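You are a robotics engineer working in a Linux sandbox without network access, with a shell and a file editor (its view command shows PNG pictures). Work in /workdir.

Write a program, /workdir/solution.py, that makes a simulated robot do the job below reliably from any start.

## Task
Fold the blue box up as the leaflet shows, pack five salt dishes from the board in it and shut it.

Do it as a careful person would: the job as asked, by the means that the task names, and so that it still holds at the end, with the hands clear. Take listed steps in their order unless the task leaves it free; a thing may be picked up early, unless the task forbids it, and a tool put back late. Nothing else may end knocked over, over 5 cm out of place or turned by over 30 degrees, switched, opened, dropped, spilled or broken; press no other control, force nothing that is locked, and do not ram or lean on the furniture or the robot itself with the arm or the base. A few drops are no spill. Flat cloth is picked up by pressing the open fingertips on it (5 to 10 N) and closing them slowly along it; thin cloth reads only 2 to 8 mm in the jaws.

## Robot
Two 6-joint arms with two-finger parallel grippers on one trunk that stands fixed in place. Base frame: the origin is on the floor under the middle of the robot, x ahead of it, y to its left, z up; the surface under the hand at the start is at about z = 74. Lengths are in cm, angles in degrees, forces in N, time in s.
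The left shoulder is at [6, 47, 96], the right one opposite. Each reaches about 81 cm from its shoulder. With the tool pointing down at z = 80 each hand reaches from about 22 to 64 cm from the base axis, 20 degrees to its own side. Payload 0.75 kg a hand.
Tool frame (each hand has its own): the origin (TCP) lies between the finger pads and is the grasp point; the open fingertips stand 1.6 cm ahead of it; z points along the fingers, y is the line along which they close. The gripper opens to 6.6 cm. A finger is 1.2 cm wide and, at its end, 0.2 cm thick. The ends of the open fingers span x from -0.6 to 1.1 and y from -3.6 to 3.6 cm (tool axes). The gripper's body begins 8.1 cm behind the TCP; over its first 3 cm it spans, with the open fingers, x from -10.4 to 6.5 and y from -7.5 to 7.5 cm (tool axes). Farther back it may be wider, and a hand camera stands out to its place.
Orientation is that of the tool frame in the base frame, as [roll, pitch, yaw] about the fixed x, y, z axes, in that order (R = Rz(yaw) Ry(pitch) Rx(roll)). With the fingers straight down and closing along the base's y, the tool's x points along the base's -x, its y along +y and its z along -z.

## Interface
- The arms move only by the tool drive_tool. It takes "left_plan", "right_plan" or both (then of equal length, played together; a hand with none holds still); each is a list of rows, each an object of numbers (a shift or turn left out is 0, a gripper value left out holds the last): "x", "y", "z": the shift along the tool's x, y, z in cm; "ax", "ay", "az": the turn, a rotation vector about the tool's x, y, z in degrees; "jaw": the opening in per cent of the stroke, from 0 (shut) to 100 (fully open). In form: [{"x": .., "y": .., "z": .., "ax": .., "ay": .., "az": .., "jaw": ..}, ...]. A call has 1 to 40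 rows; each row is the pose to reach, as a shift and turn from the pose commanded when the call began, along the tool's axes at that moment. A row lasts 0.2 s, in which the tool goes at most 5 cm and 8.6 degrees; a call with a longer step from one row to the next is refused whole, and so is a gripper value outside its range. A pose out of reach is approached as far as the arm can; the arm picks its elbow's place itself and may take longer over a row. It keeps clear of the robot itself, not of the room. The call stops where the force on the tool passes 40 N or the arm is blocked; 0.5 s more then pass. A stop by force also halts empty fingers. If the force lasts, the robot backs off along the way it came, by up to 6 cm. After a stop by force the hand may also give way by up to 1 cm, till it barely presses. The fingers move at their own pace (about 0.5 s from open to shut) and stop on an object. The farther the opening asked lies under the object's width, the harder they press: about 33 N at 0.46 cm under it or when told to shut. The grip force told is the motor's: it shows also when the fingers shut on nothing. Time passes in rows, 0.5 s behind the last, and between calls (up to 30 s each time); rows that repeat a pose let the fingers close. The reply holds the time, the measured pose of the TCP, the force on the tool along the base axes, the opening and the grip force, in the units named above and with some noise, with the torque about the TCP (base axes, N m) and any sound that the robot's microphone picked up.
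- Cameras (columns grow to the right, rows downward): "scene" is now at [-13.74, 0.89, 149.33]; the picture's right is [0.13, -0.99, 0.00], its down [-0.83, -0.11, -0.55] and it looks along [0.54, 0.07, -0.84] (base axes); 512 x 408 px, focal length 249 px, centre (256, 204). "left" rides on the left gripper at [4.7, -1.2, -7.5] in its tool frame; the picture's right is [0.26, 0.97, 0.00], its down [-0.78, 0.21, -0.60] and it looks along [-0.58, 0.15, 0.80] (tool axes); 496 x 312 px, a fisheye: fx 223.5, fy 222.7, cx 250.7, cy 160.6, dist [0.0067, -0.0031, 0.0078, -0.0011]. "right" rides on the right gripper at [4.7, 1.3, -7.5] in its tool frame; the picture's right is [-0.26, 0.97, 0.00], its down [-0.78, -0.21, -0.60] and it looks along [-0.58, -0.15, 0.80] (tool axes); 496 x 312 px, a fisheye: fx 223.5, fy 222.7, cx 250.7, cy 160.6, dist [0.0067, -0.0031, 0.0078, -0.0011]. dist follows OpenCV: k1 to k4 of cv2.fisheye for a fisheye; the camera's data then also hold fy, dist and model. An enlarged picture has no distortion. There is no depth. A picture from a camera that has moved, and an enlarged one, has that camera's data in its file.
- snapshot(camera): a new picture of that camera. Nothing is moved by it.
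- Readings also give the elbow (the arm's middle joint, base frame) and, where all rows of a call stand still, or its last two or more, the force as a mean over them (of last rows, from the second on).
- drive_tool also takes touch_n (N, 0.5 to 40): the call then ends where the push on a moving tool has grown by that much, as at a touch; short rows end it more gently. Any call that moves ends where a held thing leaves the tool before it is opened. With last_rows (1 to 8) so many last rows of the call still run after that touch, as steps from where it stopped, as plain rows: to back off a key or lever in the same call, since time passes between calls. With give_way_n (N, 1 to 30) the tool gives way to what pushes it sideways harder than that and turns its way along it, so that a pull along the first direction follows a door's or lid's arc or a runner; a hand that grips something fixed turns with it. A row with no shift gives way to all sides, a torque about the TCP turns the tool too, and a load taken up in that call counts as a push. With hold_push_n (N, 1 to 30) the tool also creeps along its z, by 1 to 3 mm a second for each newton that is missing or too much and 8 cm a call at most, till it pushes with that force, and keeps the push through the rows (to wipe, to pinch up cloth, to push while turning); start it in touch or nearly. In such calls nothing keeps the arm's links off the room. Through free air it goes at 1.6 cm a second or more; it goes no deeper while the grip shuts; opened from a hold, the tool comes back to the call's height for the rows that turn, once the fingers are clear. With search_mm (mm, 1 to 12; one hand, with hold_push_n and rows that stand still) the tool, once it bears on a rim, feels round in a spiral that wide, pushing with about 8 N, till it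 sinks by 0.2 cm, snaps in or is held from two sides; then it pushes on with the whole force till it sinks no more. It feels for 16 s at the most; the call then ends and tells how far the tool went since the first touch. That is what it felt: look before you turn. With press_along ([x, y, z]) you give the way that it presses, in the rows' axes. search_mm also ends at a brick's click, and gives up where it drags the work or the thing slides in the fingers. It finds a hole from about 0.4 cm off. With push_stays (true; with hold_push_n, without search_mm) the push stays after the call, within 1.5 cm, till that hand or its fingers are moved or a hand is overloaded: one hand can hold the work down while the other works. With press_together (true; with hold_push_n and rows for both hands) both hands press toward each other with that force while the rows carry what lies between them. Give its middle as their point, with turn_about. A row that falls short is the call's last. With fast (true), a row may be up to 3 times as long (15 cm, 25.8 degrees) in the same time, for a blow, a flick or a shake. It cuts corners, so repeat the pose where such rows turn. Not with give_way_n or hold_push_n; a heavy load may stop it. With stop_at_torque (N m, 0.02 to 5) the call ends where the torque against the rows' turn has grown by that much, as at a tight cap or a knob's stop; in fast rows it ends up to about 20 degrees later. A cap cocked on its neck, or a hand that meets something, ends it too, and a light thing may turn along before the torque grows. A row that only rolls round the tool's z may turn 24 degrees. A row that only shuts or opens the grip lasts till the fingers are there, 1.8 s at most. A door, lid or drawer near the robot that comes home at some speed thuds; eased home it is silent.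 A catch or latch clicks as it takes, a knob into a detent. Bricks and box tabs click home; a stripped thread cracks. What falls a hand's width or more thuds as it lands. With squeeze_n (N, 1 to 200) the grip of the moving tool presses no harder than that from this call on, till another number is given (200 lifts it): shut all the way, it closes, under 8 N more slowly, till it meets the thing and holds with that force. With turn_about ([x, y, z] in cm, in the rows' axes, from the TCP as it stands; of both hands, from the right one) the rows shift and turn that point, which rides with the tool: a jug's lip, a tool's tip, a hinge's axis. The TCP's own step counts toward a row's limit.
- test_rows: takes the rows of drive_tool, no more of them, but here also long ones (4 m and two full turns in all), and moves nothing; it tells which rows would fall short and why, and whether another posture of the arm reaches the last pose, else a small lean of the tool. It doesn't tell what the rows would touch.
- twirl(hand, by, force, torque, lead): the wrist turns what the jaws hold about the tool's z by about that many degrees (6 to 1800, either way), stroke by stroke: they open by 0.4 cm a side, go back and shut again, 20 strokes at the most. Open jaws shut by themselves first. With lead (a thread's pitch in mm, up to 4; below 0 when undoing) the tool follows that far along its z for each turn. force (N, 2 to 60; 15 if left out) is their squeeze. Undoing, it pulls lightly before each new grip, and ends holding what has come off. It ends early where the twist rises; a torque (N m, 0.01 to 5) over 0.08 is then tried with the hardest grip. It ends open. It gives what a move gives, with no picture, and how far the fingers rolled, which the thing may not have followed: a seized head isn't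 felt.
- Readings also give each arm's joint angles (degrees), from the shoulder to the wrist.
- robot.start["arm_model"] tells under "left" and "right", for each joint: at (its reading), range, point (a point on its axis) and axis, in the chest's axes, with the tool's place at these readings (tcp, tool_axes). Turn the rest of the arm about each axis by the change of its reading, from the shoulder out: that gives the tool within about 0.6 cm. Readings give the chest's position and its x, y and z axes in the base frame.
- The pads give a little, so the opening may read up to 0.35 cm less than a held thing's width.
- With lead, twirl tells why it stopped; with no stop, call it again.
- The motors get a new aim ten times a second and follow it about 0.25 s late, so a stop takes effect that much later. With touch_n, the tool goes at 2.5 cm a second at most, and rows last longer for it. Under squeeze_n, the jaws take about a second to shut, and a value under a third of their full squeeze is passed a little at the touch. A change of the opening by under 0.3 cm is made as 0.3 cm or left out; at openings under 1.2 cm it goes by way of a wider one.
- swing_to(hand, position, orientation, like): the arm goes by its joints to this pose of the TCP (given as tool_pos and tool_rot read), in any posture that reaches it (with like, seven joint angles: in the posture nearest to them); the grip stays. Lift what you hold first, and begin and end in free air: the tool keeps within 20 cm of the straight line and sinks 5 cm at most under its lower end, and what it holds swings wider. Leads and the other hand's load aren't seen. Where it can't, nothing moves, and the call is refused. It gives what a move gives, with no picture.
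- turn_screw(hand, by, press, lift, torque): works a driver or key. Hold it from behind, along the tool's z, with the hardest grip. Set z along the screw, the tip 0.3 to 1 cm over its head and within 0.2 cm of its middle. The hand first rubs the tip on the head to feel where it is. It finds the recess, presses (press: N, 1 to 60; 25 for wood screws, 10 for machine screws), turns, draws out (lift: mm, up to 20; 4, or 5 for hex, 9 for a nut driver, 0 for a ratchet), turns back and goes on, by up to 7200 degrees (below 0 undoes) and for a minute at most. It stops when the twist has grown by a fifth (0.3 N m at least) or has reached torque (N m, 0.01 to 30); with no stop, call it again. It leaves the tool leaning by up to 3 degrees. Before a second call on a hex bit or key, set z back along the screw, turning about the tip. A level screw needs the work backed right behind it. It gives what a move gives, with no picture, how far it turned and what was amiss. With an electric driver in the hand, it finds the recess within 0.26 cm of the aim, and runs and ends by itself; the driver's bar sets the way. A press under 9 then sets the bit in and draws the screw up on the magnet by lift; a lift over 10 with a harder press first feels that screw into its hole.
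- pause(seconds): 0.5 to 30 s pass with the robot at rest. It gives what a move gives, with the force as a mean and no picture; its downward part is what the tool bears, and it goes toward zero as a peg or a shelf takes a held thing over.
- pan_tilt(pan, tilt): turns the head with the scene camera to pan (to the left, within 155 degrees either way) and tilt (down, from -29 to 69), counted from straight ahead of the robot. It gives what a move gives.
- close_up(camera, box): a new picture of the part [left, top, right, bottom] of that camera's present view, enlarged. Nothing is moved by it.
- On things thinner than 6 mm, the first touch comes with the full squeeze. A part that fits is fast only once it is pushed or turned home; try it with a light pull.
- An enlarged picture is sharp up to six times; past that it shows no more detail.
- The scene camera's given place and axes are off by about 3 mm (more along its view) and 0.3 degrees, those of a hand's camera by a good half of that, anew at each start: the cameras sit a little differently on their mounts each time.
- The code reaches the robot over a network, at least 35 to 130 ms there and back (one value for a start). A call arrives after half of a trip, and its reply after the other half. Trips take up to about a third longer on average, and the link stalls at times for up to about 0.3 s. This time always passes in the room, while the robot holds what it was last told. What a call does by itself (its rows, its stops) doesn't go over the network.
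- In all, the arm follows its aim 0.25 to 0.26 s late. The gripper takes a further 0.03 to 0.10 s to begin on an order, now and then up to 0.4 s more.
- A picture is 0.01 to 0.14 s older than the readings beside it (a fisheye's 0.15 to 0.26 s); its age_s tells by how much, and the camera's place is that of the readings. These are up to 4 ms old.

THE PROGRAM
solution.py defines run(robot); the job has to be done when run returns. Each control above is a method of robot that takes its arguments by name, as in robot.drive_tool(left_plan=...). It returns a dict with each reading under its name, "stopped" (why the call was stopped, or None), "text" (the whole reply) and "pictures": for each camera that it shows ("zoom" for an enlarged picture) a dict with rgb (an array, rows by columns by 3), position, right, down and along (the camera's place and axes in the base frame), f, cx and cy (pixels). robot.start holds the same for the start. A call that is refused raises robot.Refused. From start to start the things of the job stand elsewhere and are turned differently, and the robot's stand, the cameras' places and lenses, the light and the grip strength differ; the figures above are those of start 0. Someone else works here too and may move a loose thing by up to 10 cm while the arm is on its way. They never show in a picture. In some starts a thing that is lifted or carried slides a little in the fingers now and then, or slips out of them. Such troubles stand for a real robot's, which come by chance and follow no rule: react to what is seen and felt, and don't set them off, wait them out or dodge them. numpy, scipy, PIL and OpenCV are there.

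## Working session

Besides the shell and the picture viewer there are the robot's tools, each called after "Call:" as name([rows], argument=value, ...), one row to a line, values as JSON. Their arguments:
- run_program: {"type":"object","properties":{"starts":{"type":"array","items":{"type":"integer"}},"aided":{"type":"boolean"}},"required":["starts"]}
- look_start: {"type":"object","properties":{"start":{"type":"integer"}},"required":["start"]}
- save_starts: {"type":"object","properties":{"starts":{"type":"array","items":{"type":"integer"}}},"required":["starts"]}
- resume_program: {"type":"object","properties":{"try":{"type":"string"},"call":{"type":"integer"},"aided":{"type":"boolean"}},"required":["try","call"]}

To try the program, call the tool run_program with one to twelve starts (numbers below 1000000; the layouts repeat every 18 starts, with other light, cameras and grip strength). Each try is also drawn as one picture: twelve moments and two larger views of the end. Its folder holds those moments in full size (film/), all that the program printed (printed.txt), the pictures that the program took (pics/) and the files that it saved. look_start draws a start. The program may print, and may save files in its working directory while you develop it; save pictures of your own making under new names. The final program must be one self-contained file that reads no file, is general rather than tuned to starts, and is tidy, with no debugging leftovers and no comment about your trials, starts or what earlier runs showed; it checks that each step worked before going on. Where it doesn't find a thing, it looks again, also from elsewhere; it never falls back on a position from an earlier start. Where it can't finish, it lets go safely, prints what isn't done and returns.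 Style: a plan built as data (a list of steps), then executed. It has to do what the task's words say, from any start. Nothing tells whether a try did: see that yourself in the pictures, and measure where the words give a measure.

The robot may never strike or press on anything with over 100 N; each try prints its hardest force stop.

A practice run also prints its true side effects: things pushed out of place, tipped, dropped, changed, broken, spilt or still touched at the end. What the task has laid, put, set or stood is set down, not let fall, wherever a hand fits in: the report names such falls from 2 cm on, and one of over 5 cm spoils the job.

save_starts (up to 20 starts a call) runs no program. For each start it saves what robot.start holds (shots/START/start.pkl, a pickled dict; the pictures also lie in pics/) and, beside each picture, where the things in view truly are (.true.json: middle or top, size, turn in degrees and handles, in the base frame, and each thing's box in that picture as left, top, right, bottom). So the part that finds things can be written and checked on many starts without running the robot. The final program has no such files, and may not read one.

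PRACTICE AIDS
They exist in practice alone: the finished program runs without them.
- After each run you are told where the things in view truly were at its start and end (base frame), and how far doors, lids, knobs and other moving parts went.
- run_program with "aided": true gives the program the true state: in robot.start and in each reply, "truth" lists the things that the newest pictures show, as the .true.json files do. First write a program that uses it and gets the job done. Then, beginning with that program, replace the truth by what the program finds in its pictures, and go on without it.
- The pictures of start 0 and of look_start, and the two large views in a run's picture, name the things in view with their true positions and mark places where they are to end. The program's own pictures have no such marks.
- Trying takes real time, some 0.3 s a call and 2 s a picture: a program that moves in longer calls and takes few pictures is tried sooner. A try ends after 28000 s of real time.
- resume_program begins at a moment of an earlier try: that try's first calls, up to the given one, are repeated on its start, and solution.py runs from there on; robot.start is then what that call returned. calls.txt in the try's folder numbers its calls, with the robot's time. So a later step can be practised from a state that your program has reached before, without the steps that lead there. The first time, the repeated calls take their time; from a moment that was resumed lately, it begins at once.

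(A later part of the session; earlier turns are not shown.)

```bash
cd /workdir; cat src/e_rig.py src/f_bench.py
```

```text
# ---------------------------------------------------------------- moving

FREE, LOADED, PRESSING = np.ones(6), vec(0, 1, 1, 0, 0, 0), np.zeros(6)     # the joints that correct their aims
ROW_KEYS = ("x", "y", "z", "ax", "ay", "az")
OTHER = {"left": "right", "right": "left"}

# A place on a hand's way: the fingertips' frame, the opening, the push, and the box's shape at that moment.
Way = namedtuple("Way", "pose gap force box", defaults=(np.zeros(3), None))


class Blocked(Trouble):
    """A move was stopped on its way."""


def plan_rows(arm, aims, gaps):
    """The rows for these aims, long steps split, and for each row the aim that it leads to."""
    rows, index, last = [], [], arm.command
    for k, (q, gap) in enumerate(zip(aims, gaps)):
        pose = arm.tool(q)
        distance, angle = apart(last, pose)
        count = int(max(distance / 4.7, angle / 8.2)) + 1
        for part in range(1, count + 1):
            step = inverse(arm.command) @ blend(last, pose, part / count)
            rows.append(dict(zip(ROW_KEYS, map(float, np.r_[step[:3, 3], rotvec(step[:3, :3])])),
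                             jaw=float(np.clip(100 * gap / STROKE, 0, 100))))
            index.append(k)
        last = pose
    return rows, index


class Rig:
    """Both arms, moved one at a time along tracks of (readings, opening, push)."""

    def __init__(self, robot):
        self.robot = robot
        self.arms = {side: Arm(side, robot.start) for side in SIDES}
        self.heard, self.slipped = "", False

    def take(self, reply):
        for arm in self.arms.values():
            arm.read(reply)
        self.heard += "".join(re.findall(r"heard:(.*)", reply["text"]))

    def wait(self, seconds):
        self.take(self.robot.pause(seconds=seconds))

    def drive(self, side, track, mode):
        """One call. Returns the number of the track's points that were reached."""
        arm = self.arms[side]
        path, gaps, forces = zip(*track)
        aims, before = arm.aims(path, forces), arm.joints
        rows, index = plan_rows(arm, aims, gaps)
        reply = self.robot.drive_tool(**{side + "_plan": rows})
        self.take(reply)
        short = re.search(r"out of reach.*?row (\d+)", reply["text"])
        if not reply["stopped"] and not short:
            arm.command, arm.opening, arm.push = arm.tool(aims[-1]), gaps[-1], forces[-1]
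            arm.strain = aims[-1] - arm.joints - arm.lead(arm.goal)
            arm.learn(before, mode)
            return len(track)
        self.slipped = "left the tool" in (reply["stopped"] or "")
        row = short or re.search(r"row (\d+)", reply["stopped"])
        last = index[min(int(row.group(1)), len(index)) - 1] if row else len(track) - 1
        arm.goal, arm.opening, arm.push = arm.joints, gaps[last], np.zeros(3)
        arm.command = arm.tool(arm.joints + arm.lead(arm.joints))
        if reply["stopped"]:
            for each in self.arms.values():
                each.resign()
        if short:
            raise Blocked(f"the {side} hand cannot reach its way")
        return int(np.argmin([apart(arm.tip(q), arm.tip())[0] for q in path[:last + 1]]))

    def play(self, side, track, mode, stops=2):
        """Follow a track; after a stop by force the other hand takes up its work again and the rest goes slower."""
        while track:
            done = self.drive(side, track[:34], mode)
            stopped, track = done < len(track[:34]), track[done:]
            if stopped:
                other = self.arms[OTHER[side]]
                self.drive(OTHER[side], [(other.goal, other.opening, share * other.push) for share in (0.3, 0.7, 1)],
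                           PRESSING)
                stops -= 0.3 if self.slipped else 1
                if stops < 0:
                    raise Blocked(f"the {side} hand meets too much force")
                starts = [self.arms[side].goal] + [point[0] for point in track]
                track = [(q, *point[1:]) for start, point in zip(starts, track)
                         for q in ((start + point[0]) / 2, point[0])]

    def track(self, side, ways, speed):
        arm = self.arms[side]
        last, q, track = Way(arm.tip(arm.goal), arm.opening, arm.push), arm.goal, []
        for way in ways:
            distance, angle = apart(last.pose, way.pose)
            seconds = max(distance / speed, angle / 25, abs(way.gap - last.gap) / 8,
                          np.linalg.norm(way.force - last.force) / 20)
            for t in np.linspace(0, 1, max(1, int(np.ceil(seconds / 0.2))) + 1)[1:]:
                q = arm.joints_for(blend(last.pose, way.pose, t))
                if q is None:
                    raise Blocked(f"the {side} hand cannot reach its way")
                track.append((q, last.gap + t * (way.gap - last.gap), last.force + t * (way.force - last.force)))
            last = way
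        return track

    def go(self, side, ways, speed=10.0, mode=FREE, settle=0, dwell=0):
        """Move straight from way to way; returns by how much the fingertips miss the last one."""
        arm, track = self.arms[side], self.track(side, ways, speed)
        self.play(side, track + track[-1:] * dwell, mode)
        for _ in range(settle):
            if apart(arm.tip(), ways[-1].pose)[0] > 0.1:
                self.play(side, track[-1:], mode)
        return arm.tip()[:3, 3] - ways[-1].pose[:3, 3]


# ---------------------------------------------------------------- keeping clear

PLATE_EDGE, PLATE_TOP = 17.5, 83.3      # the plate that the arms stand on
AMPLE = 1.5                             # clearance that counts as enough


def arm_cloud(arm, ways):
    """What an arm takes up along its ways: points of the hand and of the forearm's axis."""
    return (np.concatenate([apply(way.pose, hand_points(way.gap)) for way in ways]),
            np.concatenate([arm.limbs(arm.joints_for(way.pose)) for way in ways]))


def clearance(arm, ways, table, things, other=None, touched=(), needed=-np.inf):
    """The least room that an arm has along its ways, in cm, its ease counted in; ends early once below `needed`.
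    `things` are points to keep off, `other` is the other arm's cloud; the fingers may meet the `touched` panels."""
    least = AMPLE
    postures = [arm.joints_for(way.pose) for way in ways]
    if any(q is None for q in postures):
        return -np.inf
    least = min(least, AMPLE * min(arm.ease(q) for q in postures))
    for way, q in zip(ways, postures):
        if least < needed:
            break
        limbs, points = arm.limbs(q), apply(way.pose, hand_points(way.gap))
        middle = apply(way.pose, (0, 0, -10))
        rooms = [np.maximum(points[:, 0] - PLATE_EDGE, points[:, 2] - PLATE_TOP).min() - 0.7,
                 points[-len(BODY):, 2].min() - table]
        cloud = things if other is None else np.r_[things, other[0]]
        near = cloud[np.linalg.norm(cloud - middle, axis=1) < 16]
        if len(near):
            rooms.append(np.min(hand_distance(way.pose, way.gap, near)))
        if other is not None:
            rooms.append(np.min(hand_distance(way.pose, way.gap, other[1])) - LINK_RADIUS)
            rooms.append(cdist(limbs, other[1]).min() - 2 * LINK_RADIUS)
        rooms.append(cdist(limbs, cloud[::3]).min() - LINK_RADIUS)
        if way.box is not None:
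            card, meant = way.box.points(touched)
            fingers, body = hand_distance(way.pose, way.gap, card)
            rooms += [body.min(), fingers[~meant].min() + (0.0 if not touched else 0.2 if "floor" == touched[0] else 1.0)]
        least = min(least, *rooms)
    return least


# ---------------------------------------------------------------- the work bench

# A piece of work for one hand: the ways in, through the work and out again, and the panels that it may touch.
Stroke = namedtuple("Stroke", "enter work leave touched")
ROOMY = 1.0         # a posture with this clearance is taken without a further search


def all_ways(stroke):
    return stroke.enter + stroke.work + stroke.leave


def flipped(stroke, turn):
    """The same stroke with the hand turned about its fingers."""
    def flip(ways):
        return [way._replace(pose=way.pose @ frame(rot_z(turn))) for way in ways]

    return Stroke(flip(stroke.enter), flip(stroke.work), flip(stroke.leave), stroke.touched)


class Bench(Rig):
    """The arms with what they know of the room."""

    def __init__(self, robot):
        super().__init__(robot)
        self.box, self.table = None, 74.0
        self.things = np.zeros((1, 3))
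        self.holding = dict.fromkeys(SIDES)     # the way at which a hand presses on the card

    def here(self, side):
        arm = self.arms[side]
        return Way(arm.tip(arm.goal), arm.opening)

    def room(self, side, ways, other=None, touched=(), needed=-np.inf):
        return clearance(self.arms[side], ways, self.table, self.things, other, touched, needed)

    def choose(self, side, make, variants, other=None, enough=ROOMY):
        """The first variant whose stroke has room enough, else the one with the most."""
        best = (-0.3, None)
        for variant in variants:
            stroke = make(*variant)
            room = self.room(side, all_ways(stroke), other, stroke.touched, best[0])
            if room > best[0]:
                best = room, variant
            if room >= enough:
                break
        if best[1] is None:
            raise Trouble(f"the {side} hand has no room for its work")
        self.note(side, make.__name__, best)
        return best[1]

    def note(self, *what):
        pass

    def above(self, way, height=7.0):
        """The same way with the lower fingertip lifted to a height over the table."""
        lowest = way.pose[2, 3] - abs(way.pose[2, 1]) * way.gap / 2
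        return Way(shifted(way.pose, max(1.0, self.table + height - lowest) * Z_AXIS), way.gap, box=way.box)

    def route(self, side, goal):
        """The roomiest of some routes through the air, with its clearance."""
        arm, start = self.arms[side], self.here(side)
        q0, q1 = arm.goal, arm.joints_for(goal.pose)
        other = arm_cloud(self.arms[OTHER[side]], [self.here(OTHER[side])])
        count = int(max(apart(start.pose, goal.pose)[0] / 2.5, np.abs(q1 - q0).max() / 8)) + 3
        best = (-np.inf, None)
        for lift, straight in product((0, 4, 9, 15), (1, 0)):
            ways = []
            for t in np.linspace(0, 1, count + 1)[1:]:
                pose = arm.tip(q0 + t * (q1 - q0))
                line = start.pose[:3, 3] + t * (goal.pose[:3, 3] - start.pose[:3, 3])
                rise = lift * min(1, 4 * t, 4 - 4 * t) * Z_AXIS
                ways.append(Way(shifted(pose, straight * (line - pose[:3, 3]) + rise), goal.gap, box=self.box))
            room = self.room(side, ways[:-1], other, needed=best[0])
            if room > best[0]:
                best = room, ways
            if room >= ROOMY:
                break
        return best

    def travel(self, side, goal):
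        self.let_go(side)
        room, ways = self.route(side, goal)
        if room < 0.3 and not self.holding[OTHER[side]]:
            self.park(OTHER[side])
            room, ways = self.route(side, goal)
        if room < -0.3:
            raise Trouble(f"the {side} hand finds no way through")
        self.go(side, ways, speed=14)

    def park(self, side):
        """Take a hand out of the way, and out of the scene camera's view of the box."""
        s = SIGN[side]
        goal = Way(frame(hand(-40 * s), (36, 24 if s > 0 else -52, self.table + 16)), self.arms[side].opening)
        if apart(self.here(side).pose, goal.pose)[0] > 1:
            self.let_go(side)
            self.go(side, self.route(side, goal)[1], speed=14)

    # -------------------------------------------- holding the card down

    def pressing(self, x, y, heading, lean, bank, gap, boxes, touched, z=CARD):
        """Fingertips on the card that lies on the table, while the box takes the given shapes."""
        pose = frame(self.box.hand(heading, lean, bank), self.box.at(x, y, z))
        pose = shifted(pose, (pose[2, 3] - apply(pose, hand_points(gap))[:, 2].min()) * Z_AXIS)
        down = Way(pose, gap, box=self.box)
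        return Stroke([self.above(down), self.above(down, z + 1.0)], [down._replace(box=box) for box in boxes], [], touched)

    def press(self, side, stroke, force):
        other = arm_cloud(self.arms[OTHER[side]], [self.here(OTHER[side])])
        if self.room(side, [way._replace(box=None) for way in stroke.enter], other) < ROOMY:
            self.park(OTHER[side])
        self.travel(side, stroke.enter[0])
        self.go(side, stroke.enter[1:], settle=1)
        down = stroke.work[0]
        self.go(side, [down, Way(down.pose, down.gap, -force * Z_AXIS)], speed=2, mode=PRESSING)
        self.holding[side] = stroke

    def let_go(self, side):
        stroke, self.holding[side] = self.holding[side], None
        if stroke:
            self.go(side, stroke.enter[::-1], speed=12, mode=PRESSING)

    def bearing(self, side, point):
        """The way from an arm's shoulder to a point, in degrees from the box's x."""
        way = (point - self.arms[side].shoulder) @ self.box.pose[:3, :3]
        return np.degrees(np.arctan2(way[1], way[0]))

    def hold_for(self, worker, stroke, spots, panels=(), force=15.0):
        """Let the other hand hold the card down at the first of the spots that leaves room for the stroke."""
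        side, touched = OTHER[worker], ("floor", *panels)
        other = arm_cloud(self.arms[worker], all_ways(stroke)[::2] + stroke.work[-1:])
        boxes = [way.box for way in stroke.work[::-4]]
        now = self.holding[side]
        if now and now.touched == touched and min(
                np.linalg.norm(now.work[0].pose[:3, 3] - self.box.at(*spot, CARD)) for spot in spots) < 1.5:
            if self.room(side, [now.work[0]._replace(box=box) for box in boxes], other, touched) >= 0.7 * ROOMY:
                return

        def holder(gap, spot, turn, lean):
            return self.pressing(*spot, self.bearing(side, self.box.at(*spot, 0)) + turn, lean, 0, gap, boxes, touched)

        variant = self.choose(side, holder, product((STROKE, 3.5), spots, (0, 25, -25, 50, -50), (12, 24, 30, 36, 0)), other)
        self.let_go(worker)
        self.press(side, holder(*variant), force)

    # -------------------------------------------- folding with one finger

    def finger_way(self, box, name, spot, R, which, gap=STROKE, off=0.0):
        """One finger at a panel's outer face, or `off` from it, and above the table."""
        pose = shifted(touching(box, name, spot, R, which, gap), -off * box.frames()[name][:3, 2])
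        lowest = apply(pose, finger(which, gap)[:14])[:, 2].min()
        return Way(shifted(pose, max(0.0, self.table + 0.2 - lowest) * Z_AXIS), gap, box=box)

    def work(self, side, stroke, speed=4.0):
        self.travel(side, stroke.enter[0])
        self.go(side, stroke.enter[1:], settle=1)
        self.go(side, stroke.work, speed=speed, mode=LOADED)

    def perform(self, side, stroke, wait, speed=4.0):
        self.work(side, stroke, speed)
        self.wait(wait)
        self.check(side)
        self.go(side, stroke.leave, speed=8, mode=LOADED)

    def check(self, side):
        pass
```

```bash
cd /workdir; sed -n 1,260p src/g_folds.py
```

```text
FLAP = ("front", "top", "inner")


def settled(held):
    """The angle to which a crease springs back after it was held for some seconds."""
    return 0.635 * held - 7


class Folder(Bench):
    """The folds of the leaflet."""

    def floor_spots(self, side, xs, nearest):
        """Places on the floor for a holding hand, from `nearest` back toward its own side."""
        s = SIGN[side]
        return [(x, y) for y in np.arange(nearest, 9.1 * s, 1.5 * s) for x in xs]

    def drag(self, goal):
        """Slide the flat blank to a new place under two fingertips."""
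        poses = [blend(self.box.pose, goal, t) for t in np.linspace(0, 1, 5)]

        def slide(heading, lean):
            press = self.pressing(3.0, 0, heading, lean, 0, STROKE, [self.box], ("floor",))
            hold = inverse(self.box.pose) @ press.work[0].pose
            ways = [Way(pose @ hold, STROKE, box=Box(pose, self.box.angles)) for pose in poses]
            return press._replace(work=ways, leave=[self.above(ways[-1])])

        stroke = slide(*self.choose("right", slide, product((0, 30, 60, -30), (0, 12))))
        self.press("right", stroke, 8.0)
        pull = 3.0 * unit(goal[:3, 3] - self.box.pose[:3, 3]) - 8.0 * Z_AXIS
        self.go("right", [way._replace(force=pull) for way in stroke.work[1:]], speed=4, mode=PRESSING)
        self.holding["right"], self.box = None, stroke.work[-1].box
        self.go("right", stroke.leave, mode=PRESSING)

    def peel_side(self, force=5.0):
        """Push a fingertip against the right side's edge and lift the edge by friction."""
        name, out = "right side", -self.box.pose[:3, 1]

        def edge(bank, x, lean, level=0.1):
            R = self.box.hand(0, lean, bank)

            def way(angle, off, up=0.0, push=0.0):
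                box = self.box.folded({name: angle})
                panel = box.frames()[name]
                point = apply(panel, (x, -SIDE_TOP - off, level)) + up * Z_AXIS
                return Way(frame(R, point + R[:, 1] * STROKE / 2), STROKE, push * panel[:3, 1], box)

            start = self.box.angles[name]
            lift = [way(start + (45 - start) * t, -0.15 - 0.15 * t, push=force) for t in np.linspace(0, 1, 10)]
            return Stroke([self.above(way(start, 0.5)), way(start, 0.4, 0.7)],
                          [way(start, 0.4, -0.25), way(start, 0.3), way(start, -0.05)] + lift,
                          [way(45, 0), way(45, 1.3), self.above(way(45, 1.3), 5)],
                          (name, "right front ear", "right back ear"))

        variant = self.choose("right", edge, product((45, 40, 35), (0, 3, -3), (0, -10, 10)))
        self.hold_for("right", edge(*variant), self.floor_spots("left", (0,), -1.0))
        self.look()
        stroke = edge(*variant)
        self.travel("right", stroke.enter[0])
        self.go("right", stroke.enter[1:], settle=2)
        landed = self.go("right", stroke.work[:1], speed=2, mode=PRESSING)[2] - 0.25
        stroke = edge(*variant, 0.12 + landed)
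        self.go("right", stroke.work[1:3], speed=2, mode=PRESSING)
        self.go("right", stroke.work[3:4], speed=2, mode=PRESSING)
        for way in stroke.work[4:]:
            self.go("right", [way], speed=2, mode=LOADED)
        self.wait(4)
        self.check("right")
        self.go("right", stroke.leave, speed=5, mode=PRESSING)

    def fold_side(self, side, peak=171, wait=8):
        """Bend a side wall well past where it is to stand, since it springs back."""
        s, name = SIGN[side], side + " side"

        def overbend(bank, heading, x, gap=2.4):
            R, start = self.box.hand(heading, 0, -s * bank), self.box.angles[name]

            def way(angle, off=0.0):
                return self.finger_way(self.box.folded({name: angle}), name, (x, s * (HALF_Y + 3.0)), R, s, gap, off)

            first = way(start, 0.4)
            first = first._replace(pose=shifted(first.pose, 1.5 * s * self.box.pose[:3, 1]))
            back = [way(angle) for angle in np.linspace(peak, 0.58 * peak, 6)[1:]] + [way(0.5 * peak, 0.8)]
            return Stroke([self.above(first), first],
                          [way(start, 0.3)] + [way(t) for t in np.r_[start + 5:min(peak, 120):9, 120:peak:2, peak]],
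                          back + [self.above(back[-1])], (name, side + " front ear", side + " back ear"))

        variant = self.choose(side, overbend, product((30, 24, 36), (0, -12, 12), (0, -3, 3)))
        self.hold_for(side, overbend(*variant), self.floor_spots(OTHER[side], (0,), 1.0 * s))
        self.look()
        self.perform(side, overbend(*variant), wait)

    def fold_ear(self, side, end):
        """Pinch an ear from above and swing it in by the wrist, well past square."""
        s, e, name = SIGN[side], {"front": -1, "back": 1}[end], f"{side} {end} ear"

        def ear(peak, heading):
            start, wall = self.box.angles[name], self.box.angles[side + " side"]
            spot, turn = (e * (EAR_X + 2.8), s * (HALF_Y + 2.0), CARD / 2), rot((-90 * s, 0, 0)) @ hand(heading)

            def way(angle, gap=0.0):
                share = np.interp(angle - max(start, 0), (0, 30), (0, 1)) * (gap == 0)
                box = self.box.folded({name: angle, side + " side": wall + share * (90.5 - wall)})
                panel = box.frames()[name]
                return Way(frame(panel[:3, :3] @ turn, apply(panel, spot)), gap, -3.0 * share * Z_AXIS, box)

            around, done = way(start, 3.0), way(settled(peak), 2.0)
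            return Stroke([self.above(around, 7.5), self.above(around, 4.8), around],
                          [way(start)] * 3 + [way(t) for t in np.r_[start + 6:peak:7, peak]],
                          [way(t) for t in np.linspace(peak, settled(peak), 7)[1:]] + [done, self.above(done, 7.5)],
                          (name, side + " side"))

        variant = self.choose("right", ear, product((152, 125, 100), (0, 180)))
        if side == "right":
            self.hold_for("right", ear(*variant), self.floor_spots("left", (0,), 3.0))
        else:
            self.park("left")
        self.look()
        self.perform("right", ear(*variant), 7)

    def pin_for(self, stroke, name, spots):
        """The left hand's shut fingertips hold a panel on the table, close to its crease."""
        other = arm_cloud(self.arms["right"], all_ways(stroke))
        boxes = [way.box for way in stroke.work[::-3]]

        def pin(spot, turn, lean, bank):
            heading = self.bearing("left", self.box.at(*spot, 0)) + turn
            return self.pressing(*spot, heading, lean, bank, 0.0, boxes, (name, "floor"))

        variant = self.choose("left", pin, product(spots, (0, -25, 25, -50), (12, 24, 36), (0, 12, -12)), other)
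        self.press("left", pin(*variant), 16.0)

    def crease_by_lever(self, name):
        """Start a crease of the floor: the left hand pins the panel, the right one lifts the floor by the right side."""
        x, share, pins = {"left side": (2.5, 1.0, [(x, HALF_Y + 1.2) for x in (2, 0, 4)]),
                          "front": (2.8, 0.6, [(-HALF_X - 1.2, y) for y in (1, 4, 6)])}[name]

        def lever(angle, lean):
            wall = self.box.frames()["right side"] @ frame(p=(x, -HALF_Y - 1.2, CARD / 2))
            grip = inverse(self.box.pose) @ wall @ frame(rot((90, 0, 0)) @ hand(0, -np.sign(x) * lean))

            def way(tip, gap=0.0):
                box = self.box.tipped(name, tip)
                R = (self.box.tipped(name, share * tip).pose @ grip)[:3, :3]
                return Way(frame(R, box.at(*grip[:3, 3])), gap, box=box)

            around = way(0, 2.5)
            over = around._replace(pose=around.pose @ frame(p=(0, 0, -3.8)))
            return Stroke([self.above(over, 9), over, around], [way(t) for t in np.linspace(0, angle, 9)],
                          [around, over, self.above(over, 9)], ("right side", "floor"))

        variant = self.choose("right", lever, product((50, 44), (15, 5, -5, 25) if share < 1 else (0, -12, 12)))
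        self.pin_for(lever(*variant), name, pins)
        self.look()
        stroke = lever(*variant)
        self.travel("right", stroke.enter[0])
        self.go("right", stroke.enter[1:2], settle=1)
        self.go("right", stroke.enter[2:], speed=5)
        self.go("right", stroke.work[:1], mode=PRESSING, dwell=2)
        self.go("right", stroke.work[1:], speed=6, mode=LOADED)
        self.wait(6)
        self.check("right")
        self.go("right", stroke.work[:3:-1], speed=10, mode=LOADED)
        self.let_go("left")
        self.go("right", stroke.work[3::-1], speed=8, mode=LOADED)
        self.go("right", stroke.leave, mode=PRESSING)

    def lifting(self, wall, name, spot, reach, gives, R, touched):
        """A finger goes under a flap from the right and pushes a wall up against the ears."""
        start = self.box.angles[wall]

        def way(t, off=0.0):
            box = self.box.folded({wall: start + t * (90 - start)})
            box = box.folded({flap: box.angles[flap] + t * give for flap, give in gives.items()})
            return self.finger_way(box, name, spot, R, -1, off=off)

        def beside(way):
            return way._replace(pose=shifted(way.pose, -(spot[1] + reach + 1.3) * self.box.pose[:3, 1]))

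        first, back = way(0, 0.3), [way(t) for t in (0.85, 0.7, 0.55)] + [way(0.4, 0.3)]
        return Stroke([self.above(beside(first), 9), beside(first)], [first] + [way(t) for t in np.linspace(0.08, 1, 10)],
                      back + [beside(back[-1]), self.above(beside(back[-1]), 11)], touched)

    def raise_front(self):
        def under_flap(x, bank, heading, lean):
            return self.lifting("front", "inner", (x, -11.3), 12.6, {"top": 7, "inner": 5},
                                self.box.hand(heading, lean, bank), FLAP)

        variant = self.choose("right", under_flap, product((-12.4, -11.5), (30, 24, 40), (10, 25, 40), (0, -12, -24)))
        self.hold_for("right", under_flap(*variant), self.floor_spots("left", (4.5,), 3.0), ("back",))
        self.look()
        self.perform("right", under_flap(*variant), 5)

    def straddling(self, pose, spare, box):
        """From a frame with shut fingers inside the front wall, the way with the other finger `spare` before it."""
        local = inverse(box.pose) @ pose
        wall = apply(inverse(local), [(-HALF_X - CARD / 2, local[1, 3], z) for z in (min(WALL, local[2, 3]), WALL + 0.2)])
        gap = (wall[:, 1] + 0.096 * np.minimum(wall[:, 2], 0)).max() + spare
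        return Way(pose @ frame(p=(0, gap / 2, 0)), gap, box=box)

    def roll_front(self):
        """One finger rolls the inner wall over the ears until its tabs meet the floor. A slanted pinch then lifts
        them over it, and a loose grip strokes them down into their slots."""
        def rolled(y, lean, x, z, bank, spare=0.0):
            box = self.box.folded(dict(zip(FLAP, (90, 80, 100))))
            return self.straddling(frame(box.hand(90, lean, bank), box.at(x, y, z)), spare, box)

        def roll(y, lean):
            front, top, inner = [self.box.angles[name] for name in FLAP]
            shapes = [(front, top, inner, 0, 2.9), (90, top + 6, inner + 4, -18, 3.2),
                      (91, max(45, top + 12), max(8, inner + 6), -18, 2.7), (90, 85, max(15, inner + 12), -3, 2.8),
                      (89, 97, max(35, inner + 18), 14, 3.2), (89, 97, 54, 26, 3.55)]

            def way(t, off=0.0):
                *angles, bank, along = [np.interp(t, range(len(shapes)), values) for values in zip(*shapes)]
                box = self.box.folded(dict(zip(FLAP, angles)))
                pose = self.finger_way(box, "inner", (-TOP_END - along, y), box.hand(90, lean, bank), -1, 0.0, off).pose
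                if t < 3:
                    gap = np.interp(t, (0.5, 2.25), (0, way(3).gap))
                    return Way(pose @ frame(p=(0, gap / 2, 0)), gap, box=box)
                return self.straddling(pose, np.interp(t, (3, 5), (0.7, 0.3)), box)

            first, opened = way(0, 0.8), rolled(y, lean, -4.6, 1.8, 3, 0.8)
            return Stroke([self.above(first, 11), first], [way(t) for t in np.linspace(0.25, 5, 20)],
                          [rolled(y, lean, -5.4, 1.2, 34), opened, self.above(opened, 10)], FLAP + ("right front ear",))

        variant = self.choose("right", roll, product((-8.0, -6), (5, 15, -5)))
        self.hold_for("right", roll(*variant), self.floor_spots("left", (4.5,), 3.0), ("back",))
        self.look()
        stroke, arm = roll(*variant), self.arms["right"]
        wide, shut = stroke.work[-1], rolled(*variant, -5.4, 1.3, 26)
        self.heard = ""
        self.work("right", stroke._replace(work=stroke.work[:-3]))
        for _ in range(5):
            self.go("right", stroke.work[-3:-1], speed=3, mode=LOADED, settle=2)
            self.go("right", [wide], speed=3, mode=PRESSING)
            self.check("right")
            gaps = [STROKE] * 2
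            while len(gaps) < 16 and gaps[-2] - arm.gap > 0.04:
                gaps.append(arm.gap)
                share = np.clip((wide.gap - arm.gap + 0.4) / (wide.gap - shut.gap), 0, 1)
                self.go("right", [Way(blend(wide.pose, shut.pose, share), 0.0)], speed=3, mode=PRESSING, dwell=6)
                self.check("right")
            if arm.gap < 2.0:
                self.go("right", [Way(about(self.box.at(-HALF_X, 0, WALL), 12 * self.box.pose[:3, 1]) @ shut.pose, 0.0)],
                        speed=2, mode=PRESSING, dwell=6)
                self.check("right")
                loose = [rolled(*variant, -5.35, z, bank, 0.05) for z, bank in ((1.5, 26), (1.5, 14), (1.4, 3), (1.0, 3))]
                self.go("right", loose, speed=2, mode=PRESSING, dwell=6)
                self.check("right")
            if "click" in self.heard:
                break
        self.go("right", stroke.leave[1:], speed=6, mode=PRESSING)

    def crease_back(self):
        """Start the back wall's crease: take the box by its front wall and tip it over that crease."""
        def tipping(angle, y, lean):
            def way(tip, gap=0.0):
                box = self.box.tipped("back", tip)
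                return Way(box.pose @ frame(hand(90, lean, np.interp(tip, (0, 12), (0, 6))), (-HALF_X + 0.3, y, 1.2)),
                           gap, box=box)
```

```bash
cd /workdir; sed -n 260,480p src/g_folds.py; cat src/d_vision.py
```

```text
                           gap, box=box)

            around = way(0, 3.0)
            return Stroke([self.above(around, 8), self.above(around, 5), around],
                          [way(t) for t in np.linspace(0, angle, 11)], [around, self.above(around, 8)],
                          FLAP + ("right front ear", "floor"))

        self.park("left")
        self.look()
        stroke = tipping(*self.choose("right", tipping, product((48, 42, 36), (-4, -8), (5, 15, -5))))
        self.travel("right", stroke.enter[0])
        self.go("right", stroke.enter[1:], speed=6, settle=1)
        self.go("right", stroke.work[:1], mode=PRESSING, dwell=2)
        self.go("right", stroke.work[1:], speed=6, mode=LOADED)
        self.wait(6)
        self.check("right")
        self.go("right", stroke.work[-2::-1], speed=8, mode=LOADED)
        self.go("right", stroke.leave, mode=PRESSING)

    def clamp_for(self, stroke):
        """The left hand takes the front wall and presses the box on the table."""
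        other = arm_cloud(self.arms["right"], all_ways(stroke)[::2] + stroke.work[-1:])
        boxes = [way.box for way in stroke.work[::-4]]

        def clamp(y, lean, turn):
            around = Way(frame(self.box.hand(-90, lean), self.box.at(-HALF_X + 0.3, y, 1.4)), 3.0, box=self.box)
            work = [Way(around.pose, 0.0, box=box) for box in boxes]
            return flipped(Stroke([self.above(around, 8), self.above(around, 5), around], work, [],
                                  FLAP + ("left front ear",)), turn)

        now = self.holding["left"]
        if now and now.touched[0] == "front" and self.room(
                "left", [now.work[0]._replace(box=box) for box in boxes], other, now.touched) >= 0.7 * ROOMY:
            return
        self.press("left", clamp(*self.choose("left", clamp, product((3, 5, 7, 0, 9), (15, 25, 35, 45), (0, 180)), other)), 12.0)

    def raise_back(self):
        def under_wing(x, bank, heading, lean):
            return self.lifting("back", "right wing", (x, -14.2), WING_END, {"lid": 8, "right wing": 6},
                                self.box.hand(heading, lean, bank), ("right wing", "lid", "back"))

        variant = self.choose("right", under_wing, product((17.5, 15), (40, 50, 30), (-10, 0, -25), (12, 24, 0)))
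        self.clamp_for(under_wing(*variant))
        self.look()
        self.perform("right", under_wing(*variant), 6)

    def gripping(self, box, name, spot, slant=0.0, gap=0.0, down=0.0):
        """The fingers on both faces of a panel of the lid, pointing toward the back wall."""
        panel = box.frames()[name]
        return Way(frame(panel[:3, :3] @ rot_y(90) @ hand(90, 0, slant), apply(panel, (*spot, CARD / 2))),
                   gap, -down * Z_AXIS, box)

    def crease_lid(self):
        """Take the lid from above and bend it forward, so that afterwards it stands upright by itself."""
        def bend(peak, y, tilt, turn):
            back, lid, depth = self.box.angles["back"], self.box.angles["lid"], 5.3

            def way(back, lid, slant=0.0, spare=0.0):
                gap = max(0.0, depth * (sind(-slant) - 0.096 * cosd(slant)) + CARD) * (slant < 0) + 2 * spare
                way = self.gripping(self.box.folded({"back": back, "lid": lid}), "lid", (TUCK_END - depth, y), slant, gap)
                return way._replace(pose=way.pose @ frame(p=(0, (spare - gap / 2 + CARD / 2) * (gap > 0), 0)))

            slant = min(-1.0, back + lid + tilt - 90)
            around, upright = way(back, lid, slant, 0.8), max(0.0, lid - tilt)
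            rising = [way(back + t * (90 - back), lid, (1 - t) * slant) for t in np.linspace(0, 1, 8)]
            done = way(50, settled(peak), 0, 1.3)
            return flipped(Stroke([self.above(around, 17), around], rising + [way(90, t, -5) ._replace(gap=0.0) for t in np.linspace(lid + 6, peak, 9)],
                                  [way(90 - 40 * t, peak + t * (settled(peak) - peak)) for t in np.linspace(0.15, 1, 7)]
                                  + [done, self.above(done, 20)], ("lid", "tuck")), turn)

        self.park("left")
        self.look()
        self.perform("right", bend(*self.choose("right", bend, product((66, 58, 50), (-2, -6), (10, 0), (0, 180)))), 7, speed=6)

    def fold_wing(self, side):
        """Pinch a wing of the lid from above and swing it in by the wrist."""
        s, name = SIGN[side], side + " wing"

        def swing(tilt, turn, peak=164):
            start, back = self.box.angles[name], self.box.angles["back"]

            def way(angle, gap=0.0):
                share = np.interp(angle - start, (0, 40), (0, 1))
                box = self.box.folded({name: angle, "back": back + 10 * share * (gap == 0), "tuck": min(0.0, 150 - 1.3 * angle)})
                way = self.gripping(box, name, (18.8, s * 14.8), 0, gap)
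                return way._replace(pose=way.pose @ frame(rot_y(s * np.interp(angle, (70, 125), (tilt, 30)))))

            def over(way, up, before=0.0):
                return way._replace(pose=shifted(way.pose, way.box.frames()["lid"][:3, :3] @ (up, 0, before)))

            around, done = way(start, 3.0), way(settled(peak), 2.0)
            return flipped(Stroke([over(around, 2.5, 5 * cosd(min(start, 90)) + 2), over(around, 2.5), around],
                                  [way(start)] * 3 + [way(t) for t in np.r_[start + 6:peak:7, peak]],
                                  [way(t) for t in np.linspace(peak, settled(peak), 7)[1:]] + [done, over(done, 2.5), over(done, 3, 4)],
                                  (name, "tuck", "lid")), turn)

        variant = self.choose("right", swing, product((30, 20, 10, 0), (90 - 90 * s, 90 + 90 * s)), enough=0.6)
        self.lean_on_front(swing(*variant))
        self.look()
        self.perform("right", swing(*variant), 8)

    def carry(self, goal):
        """Take the box by its front wall and slide it to a new place."""
        poses = [blend(self.box.pose, goal, t) for t in np.linspace(0, 1, 9)]

        def slide(y, lean):
            def way(pose, gap=0.0):
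                return Way(pose @ frame(hand(90, lean), (-HALF_X + 0.3, y, 1.4)), gap, box=Box(pose, self.box.angles))

            around, done = way(poses[0], 3.0), way(goal, 3.0)
            return Stroke([self.above(around, 8), self.above(around, 5), around],
                          [way(poses[0])] * 3 + [way(pose) for pose in poses], [done, self.above(done, 8)],
                          FLAP + ("right front ear",))

        self.park("left")
        stroke = slide(*self.choose("right", slide, product((-3, -7, 2), (5, 15, -5))))
        self.perform("right", stroke, 0.5)
        self.box = stroke.work[-1].box

    def lean_on_front(self, stroke):
        """The left hand's shut fingers press on the top of the front wall."""
        other = arm_cloud(self.arms["right"], all_ways(stroke)[::2] + stroke.work[-1:])
        boxes = [way.box for way in stroke.work[::-4]]

        def rest(spin, y, lean, turn):
            heading = self.bearing("left", self.box.at(-HALF_X, y, 0)) + turn
            return flipped(self.pressing(-HALF_X + 0.4 + 0.5 * cosd(heading), y, heading, lean, 0, 0.0, boxes, FLAP,
                                         WALL + 0.15), spin)

        self.press("left", rest(*self.choose("left", rest, product((0, 90, -90), (0, -5, 5, -9, 9), (25, 40), (0, -25, 25)), other)), 12.0)

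    def fold_tuck(self):
        """Pinch the lid's front flap and turn it inward, drawing the lid back to give the hand room."""
        def turning(shape, y, lean, turn):
            peak, low = shape
            back, lid, start = [self.box.angles[name] for name in ("back", "lid", "tuck")]

            def way(angle, share, gap=0.0, lead=0.0):
                share = 1 + share * (low / (back + lid) - 1)
                box = self.box.folded({"back": share * back, "lid": share * lid, "tuck": angle})
                way = self.gripping(box, "tuck", (LID_END + 0.9, y), -lead, gap)
                return way._replace(pose=way.pose @ frame(rot_y(-lean)))

            around, done = way(start, 0, 2.6), way(settled(peak), 0.4, 2.2)
            over, off = [way._replace(pose=way.pose @ frame(p=(0, 0, -4))) for way in (around, done)]
            return flipped(Stroke([self.above(over, 21), over, around],
                                  [way(start, 0)] * 3 + [way(start + t * (peak - start), t ** 2, 0, 5) for t in np.linspace(0, 1, 14)[1:]],
                                  [way(peak + t * (settled(peak) - peak), 1 - 0.6 * t) for t in np.linspace(0, 1, 7)[1:]]
                                  + [done, off], ("tuck", "lid")), turn)

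        variant = self.choose("right", turning, product(((115, 45), (115, 35), (115, 25), (105, 25)), (4, -4), (0, 15), (0, 180)))
        self.lean_on_front(turning(*variant))
        self.look()
        self.perform("right", turning(*variant), 6, speed=6)

    def lid_way(self, back, lid, lean, turn, off=0.0):
        """One finger on the lid's outer face, the other behind the back wall as soon as it gets there."""
        box = self.box.folded({"back": back, "lid": lid})
        spot = apply(inverse(box.pose) @ box.frames()["lid"], (BEND_X + 5.7, 0, -off))
        bank = min(58.0, np.degrees(np.arccos(np.clip((HALF_X + CARD / 2 - spot[0]) / STROKE, 0, 1))))
        R = hand(90, lean, bank)
        return Way(box.pose @ frame(R, spot - R[:, 1] * STROKE / 2) @ frame(rot_z(turn)), STROKE, box=box)

    def shut_lid(self):
        """The right hand brings the lid down and backs the hinge, the left one guides the flap in."""
        back, lid = self.box.angles["back"], self.box.angles["lid"]

        def lowering(lean, turn):
            first = self.lid_way(back, lid, lean, turn, 1.2)
            behind = first._replace(pose=first.pose @ frame(p=(0, 0, -3)))
            shapes = np.r_[np.linspace((back, lid), (90, 42), 9), np.linspace((90, 48), (90, 66), 4)]
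            work = [self.lid_way(*shape, lean, turn)._replace(force=-np.interp(shape[0], (65, 90), (0, 7)) * self.box.pose[:3, 0])
                    for shape in shapes]
            return Stroke([self.above(behind, 8), behind, first], work, [], ("lid", "back"))

        def guide(lid, tuck, heading, spin, off=0.0, push=0.0):
            box = self.box.folded({"lid": lid, "tuck": tuck})
            R = box.hand(heading, 45) @ rot_z(spin)
            way = self.finger_way(box, "tuck", (LID_END + 2.0, 0), R, np.sign(R[2, 1]), 0.0, off)
            return way._replace(force=push * box.pose[:3, 0])

        variant = self.choose("right", lowering, product((0, 15, -15), (0, 180)))
        stroke = lowering(*variant)
        other = arm_cloud(self.arms["right"], all_ways(stroke)[::2])

        def backstop(heading, spin):
            down = Way(frame(self.box.hand(heading, 45) @ rot_z(spin), self.box.at(-HALF_X + 0.7, 0, WALL + 0.3)), 0.0, box=self.box)
            return Stroke([self.above(down, 8), self.above(down, 5.2)], [down._replace(box=stroke.work[-1].box)], [], FLAP + ("tuck",))

        posture = self.choose("left", backstop, product((15, 25, 5, -10), (90, -90)), other)
        self.press("left", backstop(*posture), 14.0)
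        self.look()
        stroke = lowering(*variant)
        self.travel("right", stroke.enter[0])
        self.go("right", stroke.enter[1:], settle=1)
        self.go("right", stroke.work[:6], speed=4, mode=LOADED)
        self.go("right", stroke.work[6:9], speed=3, mode=PRESSING)
        self.wait(5)
        self.check("right")
        self.go("right", stroke.work[9:], speed=3, mode=PRESSING)
        self.wait(3)
        self.check("right")
        self.go("right", [self.lid_way(90, 66, *variant)], mode=PRESSING)
        self.box, self.holding["left"] = stroke.work[-1].box, None
        here = self.here("left")
        self.go("left", [Way(shifted(here.pose, 0.3 * Z_AXIS), 0.0), Way(shifted(here.pose, self.box.pose[:3, :3] @ (-3, 0, 1)), 0.0)],
                speed=4, mode=PRESSING)
        self.see("free")
        lid, tuck = self.box.angles["lid"], self.box.angles["tuck"]
        self.go("left", [guide(lid, tuck, *posture, 0.8)], settle=1)
        self.go("left", [guide(lid, t, *posture, push=0.15 * (t - tuck)) for t in np.linspace(tuck, 101, 6)], speed=2, mode=PRESSING)
        self.check("left")
# ---------------------------------------------------------------- pictures

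class View:
    """A picture with its camera's true frame (columns: right, down, along)."""

    def __init__(self, picture, pose):
        self.pose, self.rgb = pose, picture["rgb"]
        self.focal = vec(picture["f"], picture.get("fy", picture["f"]))
        self.centre = vec(picture["cx"], picture["cy"])
        self.dist = picture["dist"] if picture.get("model") == "fisheye" else None
        self.colour = self.rgb.astype(np.float32)
        self.blue = self.colour[..., 2] - self.colour[..., 0]
        self.hue = self.blue / (self.colour[..., 2] + self.colour[..., 0] + 12)

    def project(self, points, pose=None):
        local = apply(inverse(self.pose if pose is None else pose), points)
        if self.dist is None:
            return self.centre + self.focal * local[..., :2] / np.maximum(local[..., 2:], 1e-3)
        r = np.maximum(np.linalg.norm(local[..., :2], axis=-1, keepdims=True), 1e-9)
        t = np.arctan2(r, local[..., 2:])
        bent = t * (1 + sum(k * t ** (2 * i + 2) for i, k in enumerate(self.dist)))
        return self.centre + self.focal * local[..., :2] * bent / r

    def rays(self, pixels):
        m = (np.asarray(pixels, float) - self.centre) / self.focal
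        if self.dist is None:
            local = np.concatenate([m, np.ones_like(m[..., :1])], -1)
        else:
            bent = t = np.maximum(np.linalg.norm(m, axis=-1, keepdims=True), 1e-9)
            for _ in range(4):
                t = bent / (1 + sum(k * t ** (2 * i + 2) for i, k in enumerate(self.dist)))
            local = np.concatenate([m / bent * np.sin(t), np.cos(t)], -1)
        return unit(local @ self.pose[:3, :3].T)

    def on_level(self, pixels, z):
        rays, eye = self.rays(pixels), self.pose[:3, 3]
        return eye + rays * (z - eye[2]) / np.minimum(rays[..., 2:], -1e-3)

    def holds(self, pixels, margin=3):
        size = vec(*self.rgb.shape[1::-1])
        ok = np.all((pixels > margin) & (pixels < size - margin), axis=-1)
        if self.dist is not None:
            ok &= np.linalg.norm((pixels - self.centre) / self.focal, axis=-1) < 1.05
        return ok

    @staticmethod
    def sample(layer, pixels):
        return map_coordinates(layer, [pixels[..., 1] - 0.5, pixels[..., 0] - 0.5], order=1, mode="nearest")


def outline_samples(spacing=0.4):
    """Points along every panel's outline on the flat blank: panel, point, direction of the edge, way out."""
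    rows = []
    for k, (_, _, _, outline) in enumerate(PANELS.values()):
        corners = np.array(outline, float)
        for a, b in zip(corners, np.roll(corners, -1, 0)):
            length, along = np.linalg.norm(b - a), unit(b - a)
            out = vec(-along[1], along[0])
            if cv2.pointPolygonTest(corners.astype(np.float32), tuple((a + b) / 2 + 0.02 * out), False) > 0:
                out = -out
            if length > 0.7:
                count = int(length / spacing)
                for t in 0.2 + (length - 0.4) * (np.arange(count) + 0.5) / count:
                    rows.append([k, *(a + t * along), CARD / 2, *along, 0, *out, 0])
    rows = np.array(rows)
    return rows[:, 0].astype(int), rows[:, 1:4], rows[:, 4:7], rows[:, 7:10]


EDGE_PANEL, EDGE_POINT, EDGE_ALONG, EDGE_OUT = outline_samples()


def cast(frames, eye, rays):
    """How far each ray runs to each panel; infinite where it misses."""
    depth = np.full((len(frames), len(rays)), np.inf)
    for k, T in enumerate(frames):
        origin, way = apply(inverse(T), eye), rays @ T[:3, :3]
        for level in (0.0, CARD):
            t = (level - origin[2]) / np.where(np.abs(way[:, 2]) < 1e-9, 1e-9, way[:, 2])
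            cell = np.floor(np.clip((origin[:2] + t[:, None] * way[:, :2] + (17, 19)) * GRID, 0,
                                    np.array(PANEL_MASKS.shape[1:]) - 1)).astype(int)
            hit = (t > 0) & PANEL_MASKS[k, cell[:, 0], cell[:, 1]]
            depth[k] = np.where(hit, np.minimum(depth[k], t), depth[k])
    return depth


def place(frames, panel, points):
    return np.einsum("nij,nj->ni", frames[panel, :3, :3], points) + frames[panel, :3, 3]


def visible_edges(box, view):
    """The box's edge points that the view shows: panel, point on the blank, pixel, the way out in the picture,
    and the panel seen behind (-1 for none)."""
    frames, eye = np.array(list(box.frames().values())), view.pose[:3, 3]
    turn = frames[EDGE_PANEL, :3, :3]
    to_eye = np.einsum("nji,nj->ni", turn, eye - place(frames, EDGE_PANEL, EDGE_POINT))
    face = np.sign(to_eye[:, 2])
    points = EDGE_POINT + np.outer(np.where((to_eye * EDGE_OUT).sum(1) > 0, -face, face), Z_AXIS) * CARD / 2
    world = place(frames, EDGE_PANEL, points)
    pixels = view.project(world)
    along = unit(view.project(place(frames, EDGE_PANEL, points + 0.02 * EDGE_ALONG)) - pixels)
    normal = np.c_[-along[:, 1], along[:, 0]]
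    inward = view.project(place(frames, EDGE_PANEL, EDGE_POINT - 0.3 * EDGE_OUT)) - pixels
    normal *= -np.sign((inward * normal).sum(1))[:, None]
    keep = np.flatnonzero(view.holds(pixels) & ((world - eye) @ view.pose[:3, 2] > 1))
    panel, points, pixels, normal = EDGE_PANEL[keep], points[keep], pixels[keep], normal[keep]
    distance = np.linalg.norm(world[keep] - eye, axis=1)
    depth = cast(frames, eye, view.rays(np.r_[pixels - normal, pixels + 2.5 * normal]))
    before, behind = depth[:, :len(keep)], depth[:, len(keep):]
    before[panel, np.arange(len(keep))] = np.inf
    seen = (before.min(0) > distance - 0.35) & (behind.min(0) > distance - 0.6)
    behind = np.where(np.isinf(behind.min(0)), -1, behind.argmin(0))
    return panel[seen], points[seen], pixels[seen], normal[seen], behind[seen]


def match_outline(box, view, reach):
    """Where the box's outline against the background lies in the picture, within `reach` pixels of the model's."""
    panel, points, pixels, normal, behind = visible_edges(box, view)
    free = behind < 0
    panel, points, pixels, normal = panel[free], points[free], pixels[free], normal[free]
    steps = np.arange(-reach, reach + 0.1, 0.5)
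    line = pixels[:, None] + normal[:, None] * steps[None, :, None]
    n = normal[:, None]
    drop = view.sample(view.blue, line - n) - view.sample(view.blue, line + n)
    drop *= (view.sample(view.hue, line - 2.5 * n) > 0.1) & (view.sample(view.hue, line + 2.5 * n) < -0.05)
    drop *= view.holds(line)
    best = (drop * (1 - 0.3 * np.abs(steps) / reach)).argmax(1)
    peak = drop[np.arange(len(best)), best]
    weight = np.clip(drop - 0.6 * peak[:, None], 0, None) * (np.abs(steps - steps[best][:, None]) < 2.5)
    shift = (weight * steps).sum(1) / np.maximum(weight.sum(1), 1e-9)
    found = peak > 22
    return panel[found], points[found], (pixels + normal * shift[:, None])[found], normal[found]


def misfit(box, view, match, pose=None):
    panel, points, target, normal = match
    world = place(np.array(list(box.frames().values())), panel, points)
    return ((view.project(world, pose) - target) * normal).sum(1)


def locate_camera(box, view, reaches=(30, 20, 12, 7, 4, 3)):
    """Correct the view's frame so that the box's outline fits. Returns the matched edge points."""
    for reach in reaches:
        match = match_outline(box, view, reach)
        if len(match[0]) < 30:
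            return None
        fit = least_squares(lambda x: np.r_[misfit(box, view, match, view.pose @ nudge(x)), 0.2 * x],
                            np.zeros(6), loss="soft_l1", f_scale=0.3 + reach / 10, max_nfev=15)
        view.pose = view.pose @ nudge(fit.x)
    good = np.abs(misfit(box, view, match)) < 0.8
    return tuple(m[good] for m in match) if good.sum() >= 60 and good.mean() > 0.7 else None


def find_blank(view, table):
    """The flat blank's pose, roughly, by matching its shape on the table."""
    cell = 0.5
    x, y = np.meshgrid(np.arange(0, 85, cell), np.arange(-75, 45, cell), indexing="ij")
    pixels = view.project(np.stack([x, y, np.full_like(x, table + CARD)], -1))
    hue = view.sample(view.hue, pixels)
    bright = view.sample(view.colour.max(2), pixels) > 70
    evidence = (((hue > 0.13) * 1.0 - (hue < -0.08)) * bright * view.holds(pixels)).astype(np.float32)
    shape, best = PANEL_MASKS.any(0), (0.0, None)
    u, v = np.meshgrid(*[np.arange(-30, 30, cell)] * 2, indexing="ij")
    padded = cv2.copyMakeBorder(evidence, 60, 60, 60, 60, cv2.BORDER_CONSTANT, value=0)
    for yaw in np.arange(-90, 90, 2.0):
        i = np.clip((cosd(yaw) * u + sind(yaw) * v + 17) * GRID, 0, shape.shape[0] - 1).astype(int)
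        j = np.clip((cosd(yaw) * v - sind(yaw) * u + 19) * GRID, 0, shape.shape[1] - 1).astype(int)
        inside = shape[i, j].astype(np.float32)
        template = 2 * inside - cv2.dilate(inside, np.ones((7, 7)))
        score = cv2.matchTemplate(padded, template, cv2.TM_CCORR) / inside.sum()
        i, j = np.unravel_index(score.argmax(), score.shape)
        if score[i, j] > best[0]:
            best = score[i, j], frame(rot_z(yaw), (i * cell, j * cell - 75, table))
    return Box(best[1]) if best[0] > 0.45 else None


def calibrate(box, arms, scene_error, shots):
    """Fit the blank's place, the arms' joint offsets and the cameras' mounts to pictures of the flat blank.
    A shot is (side or None for the scene camera, readings or the given camera frame, view, match)."""
    def unpack(x):
        for k, side in enumerate(SIDES):
            arms[side].offset, arms[side].mount = x[10 + 12 * k:16 + 12 * k], x[16 + 12 * k:22 + 12 * k]
        return Box(box.pose @ frame(rot_z(x[3]), x[:3])), x[4:10]

    weights = []
    for _, _, view, match in shots:
        slope = np.array([misfit(box, view, match, view.pose @ nudge(d)) - misfit(box, view, match)
                          for d in 0.01 * np.eye(6)]) / 0.01
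        spread = np.linalg.inv(slope @ slope.T + 1e-3 * np.eye(6)) * 0.7 ** 2
        weights.append(np.linalg.inv(np.linalg.cholesky(spread + np.diag([0.03] * 3 + [0.08] * 3) ** 2)))
    prior = np.r_[50, 50, 0.15, 50, 0.3, 0.3, 0.5, [0.3] * 3, np.tile([1.5, 1, 1.5, 4, 4, 4] + [0.18] * 6, 2)]

    def errors(x):
        moved, error = unpack(x)
        out = []
        for (side, given, view, _), weight in zip(shots, weights):
            eye = given @ nudge(error) if side is None else arms[side].eye(given)
            step = inverse(inverse(box.pose) @ view.pose) @ inverse(moved.pose) @ eye
            out.append(weight @ np.r_[step[:3, 3], rotvec(step[:3, :3])])
        return np.r_[np.concatenate(out), x / prior]

    fit = least_squares(errors, np.zeros(34), loss="soft_l1", f_scale=2.0, x_scale=np.minimum(prior, 1))
    moved, scene_error[:] = unpack(fit.x)
    return moved, np.sqrt((fit.fun[:6 * len(shots)].reshape(-1, 6) ** 2).mean(1))
```

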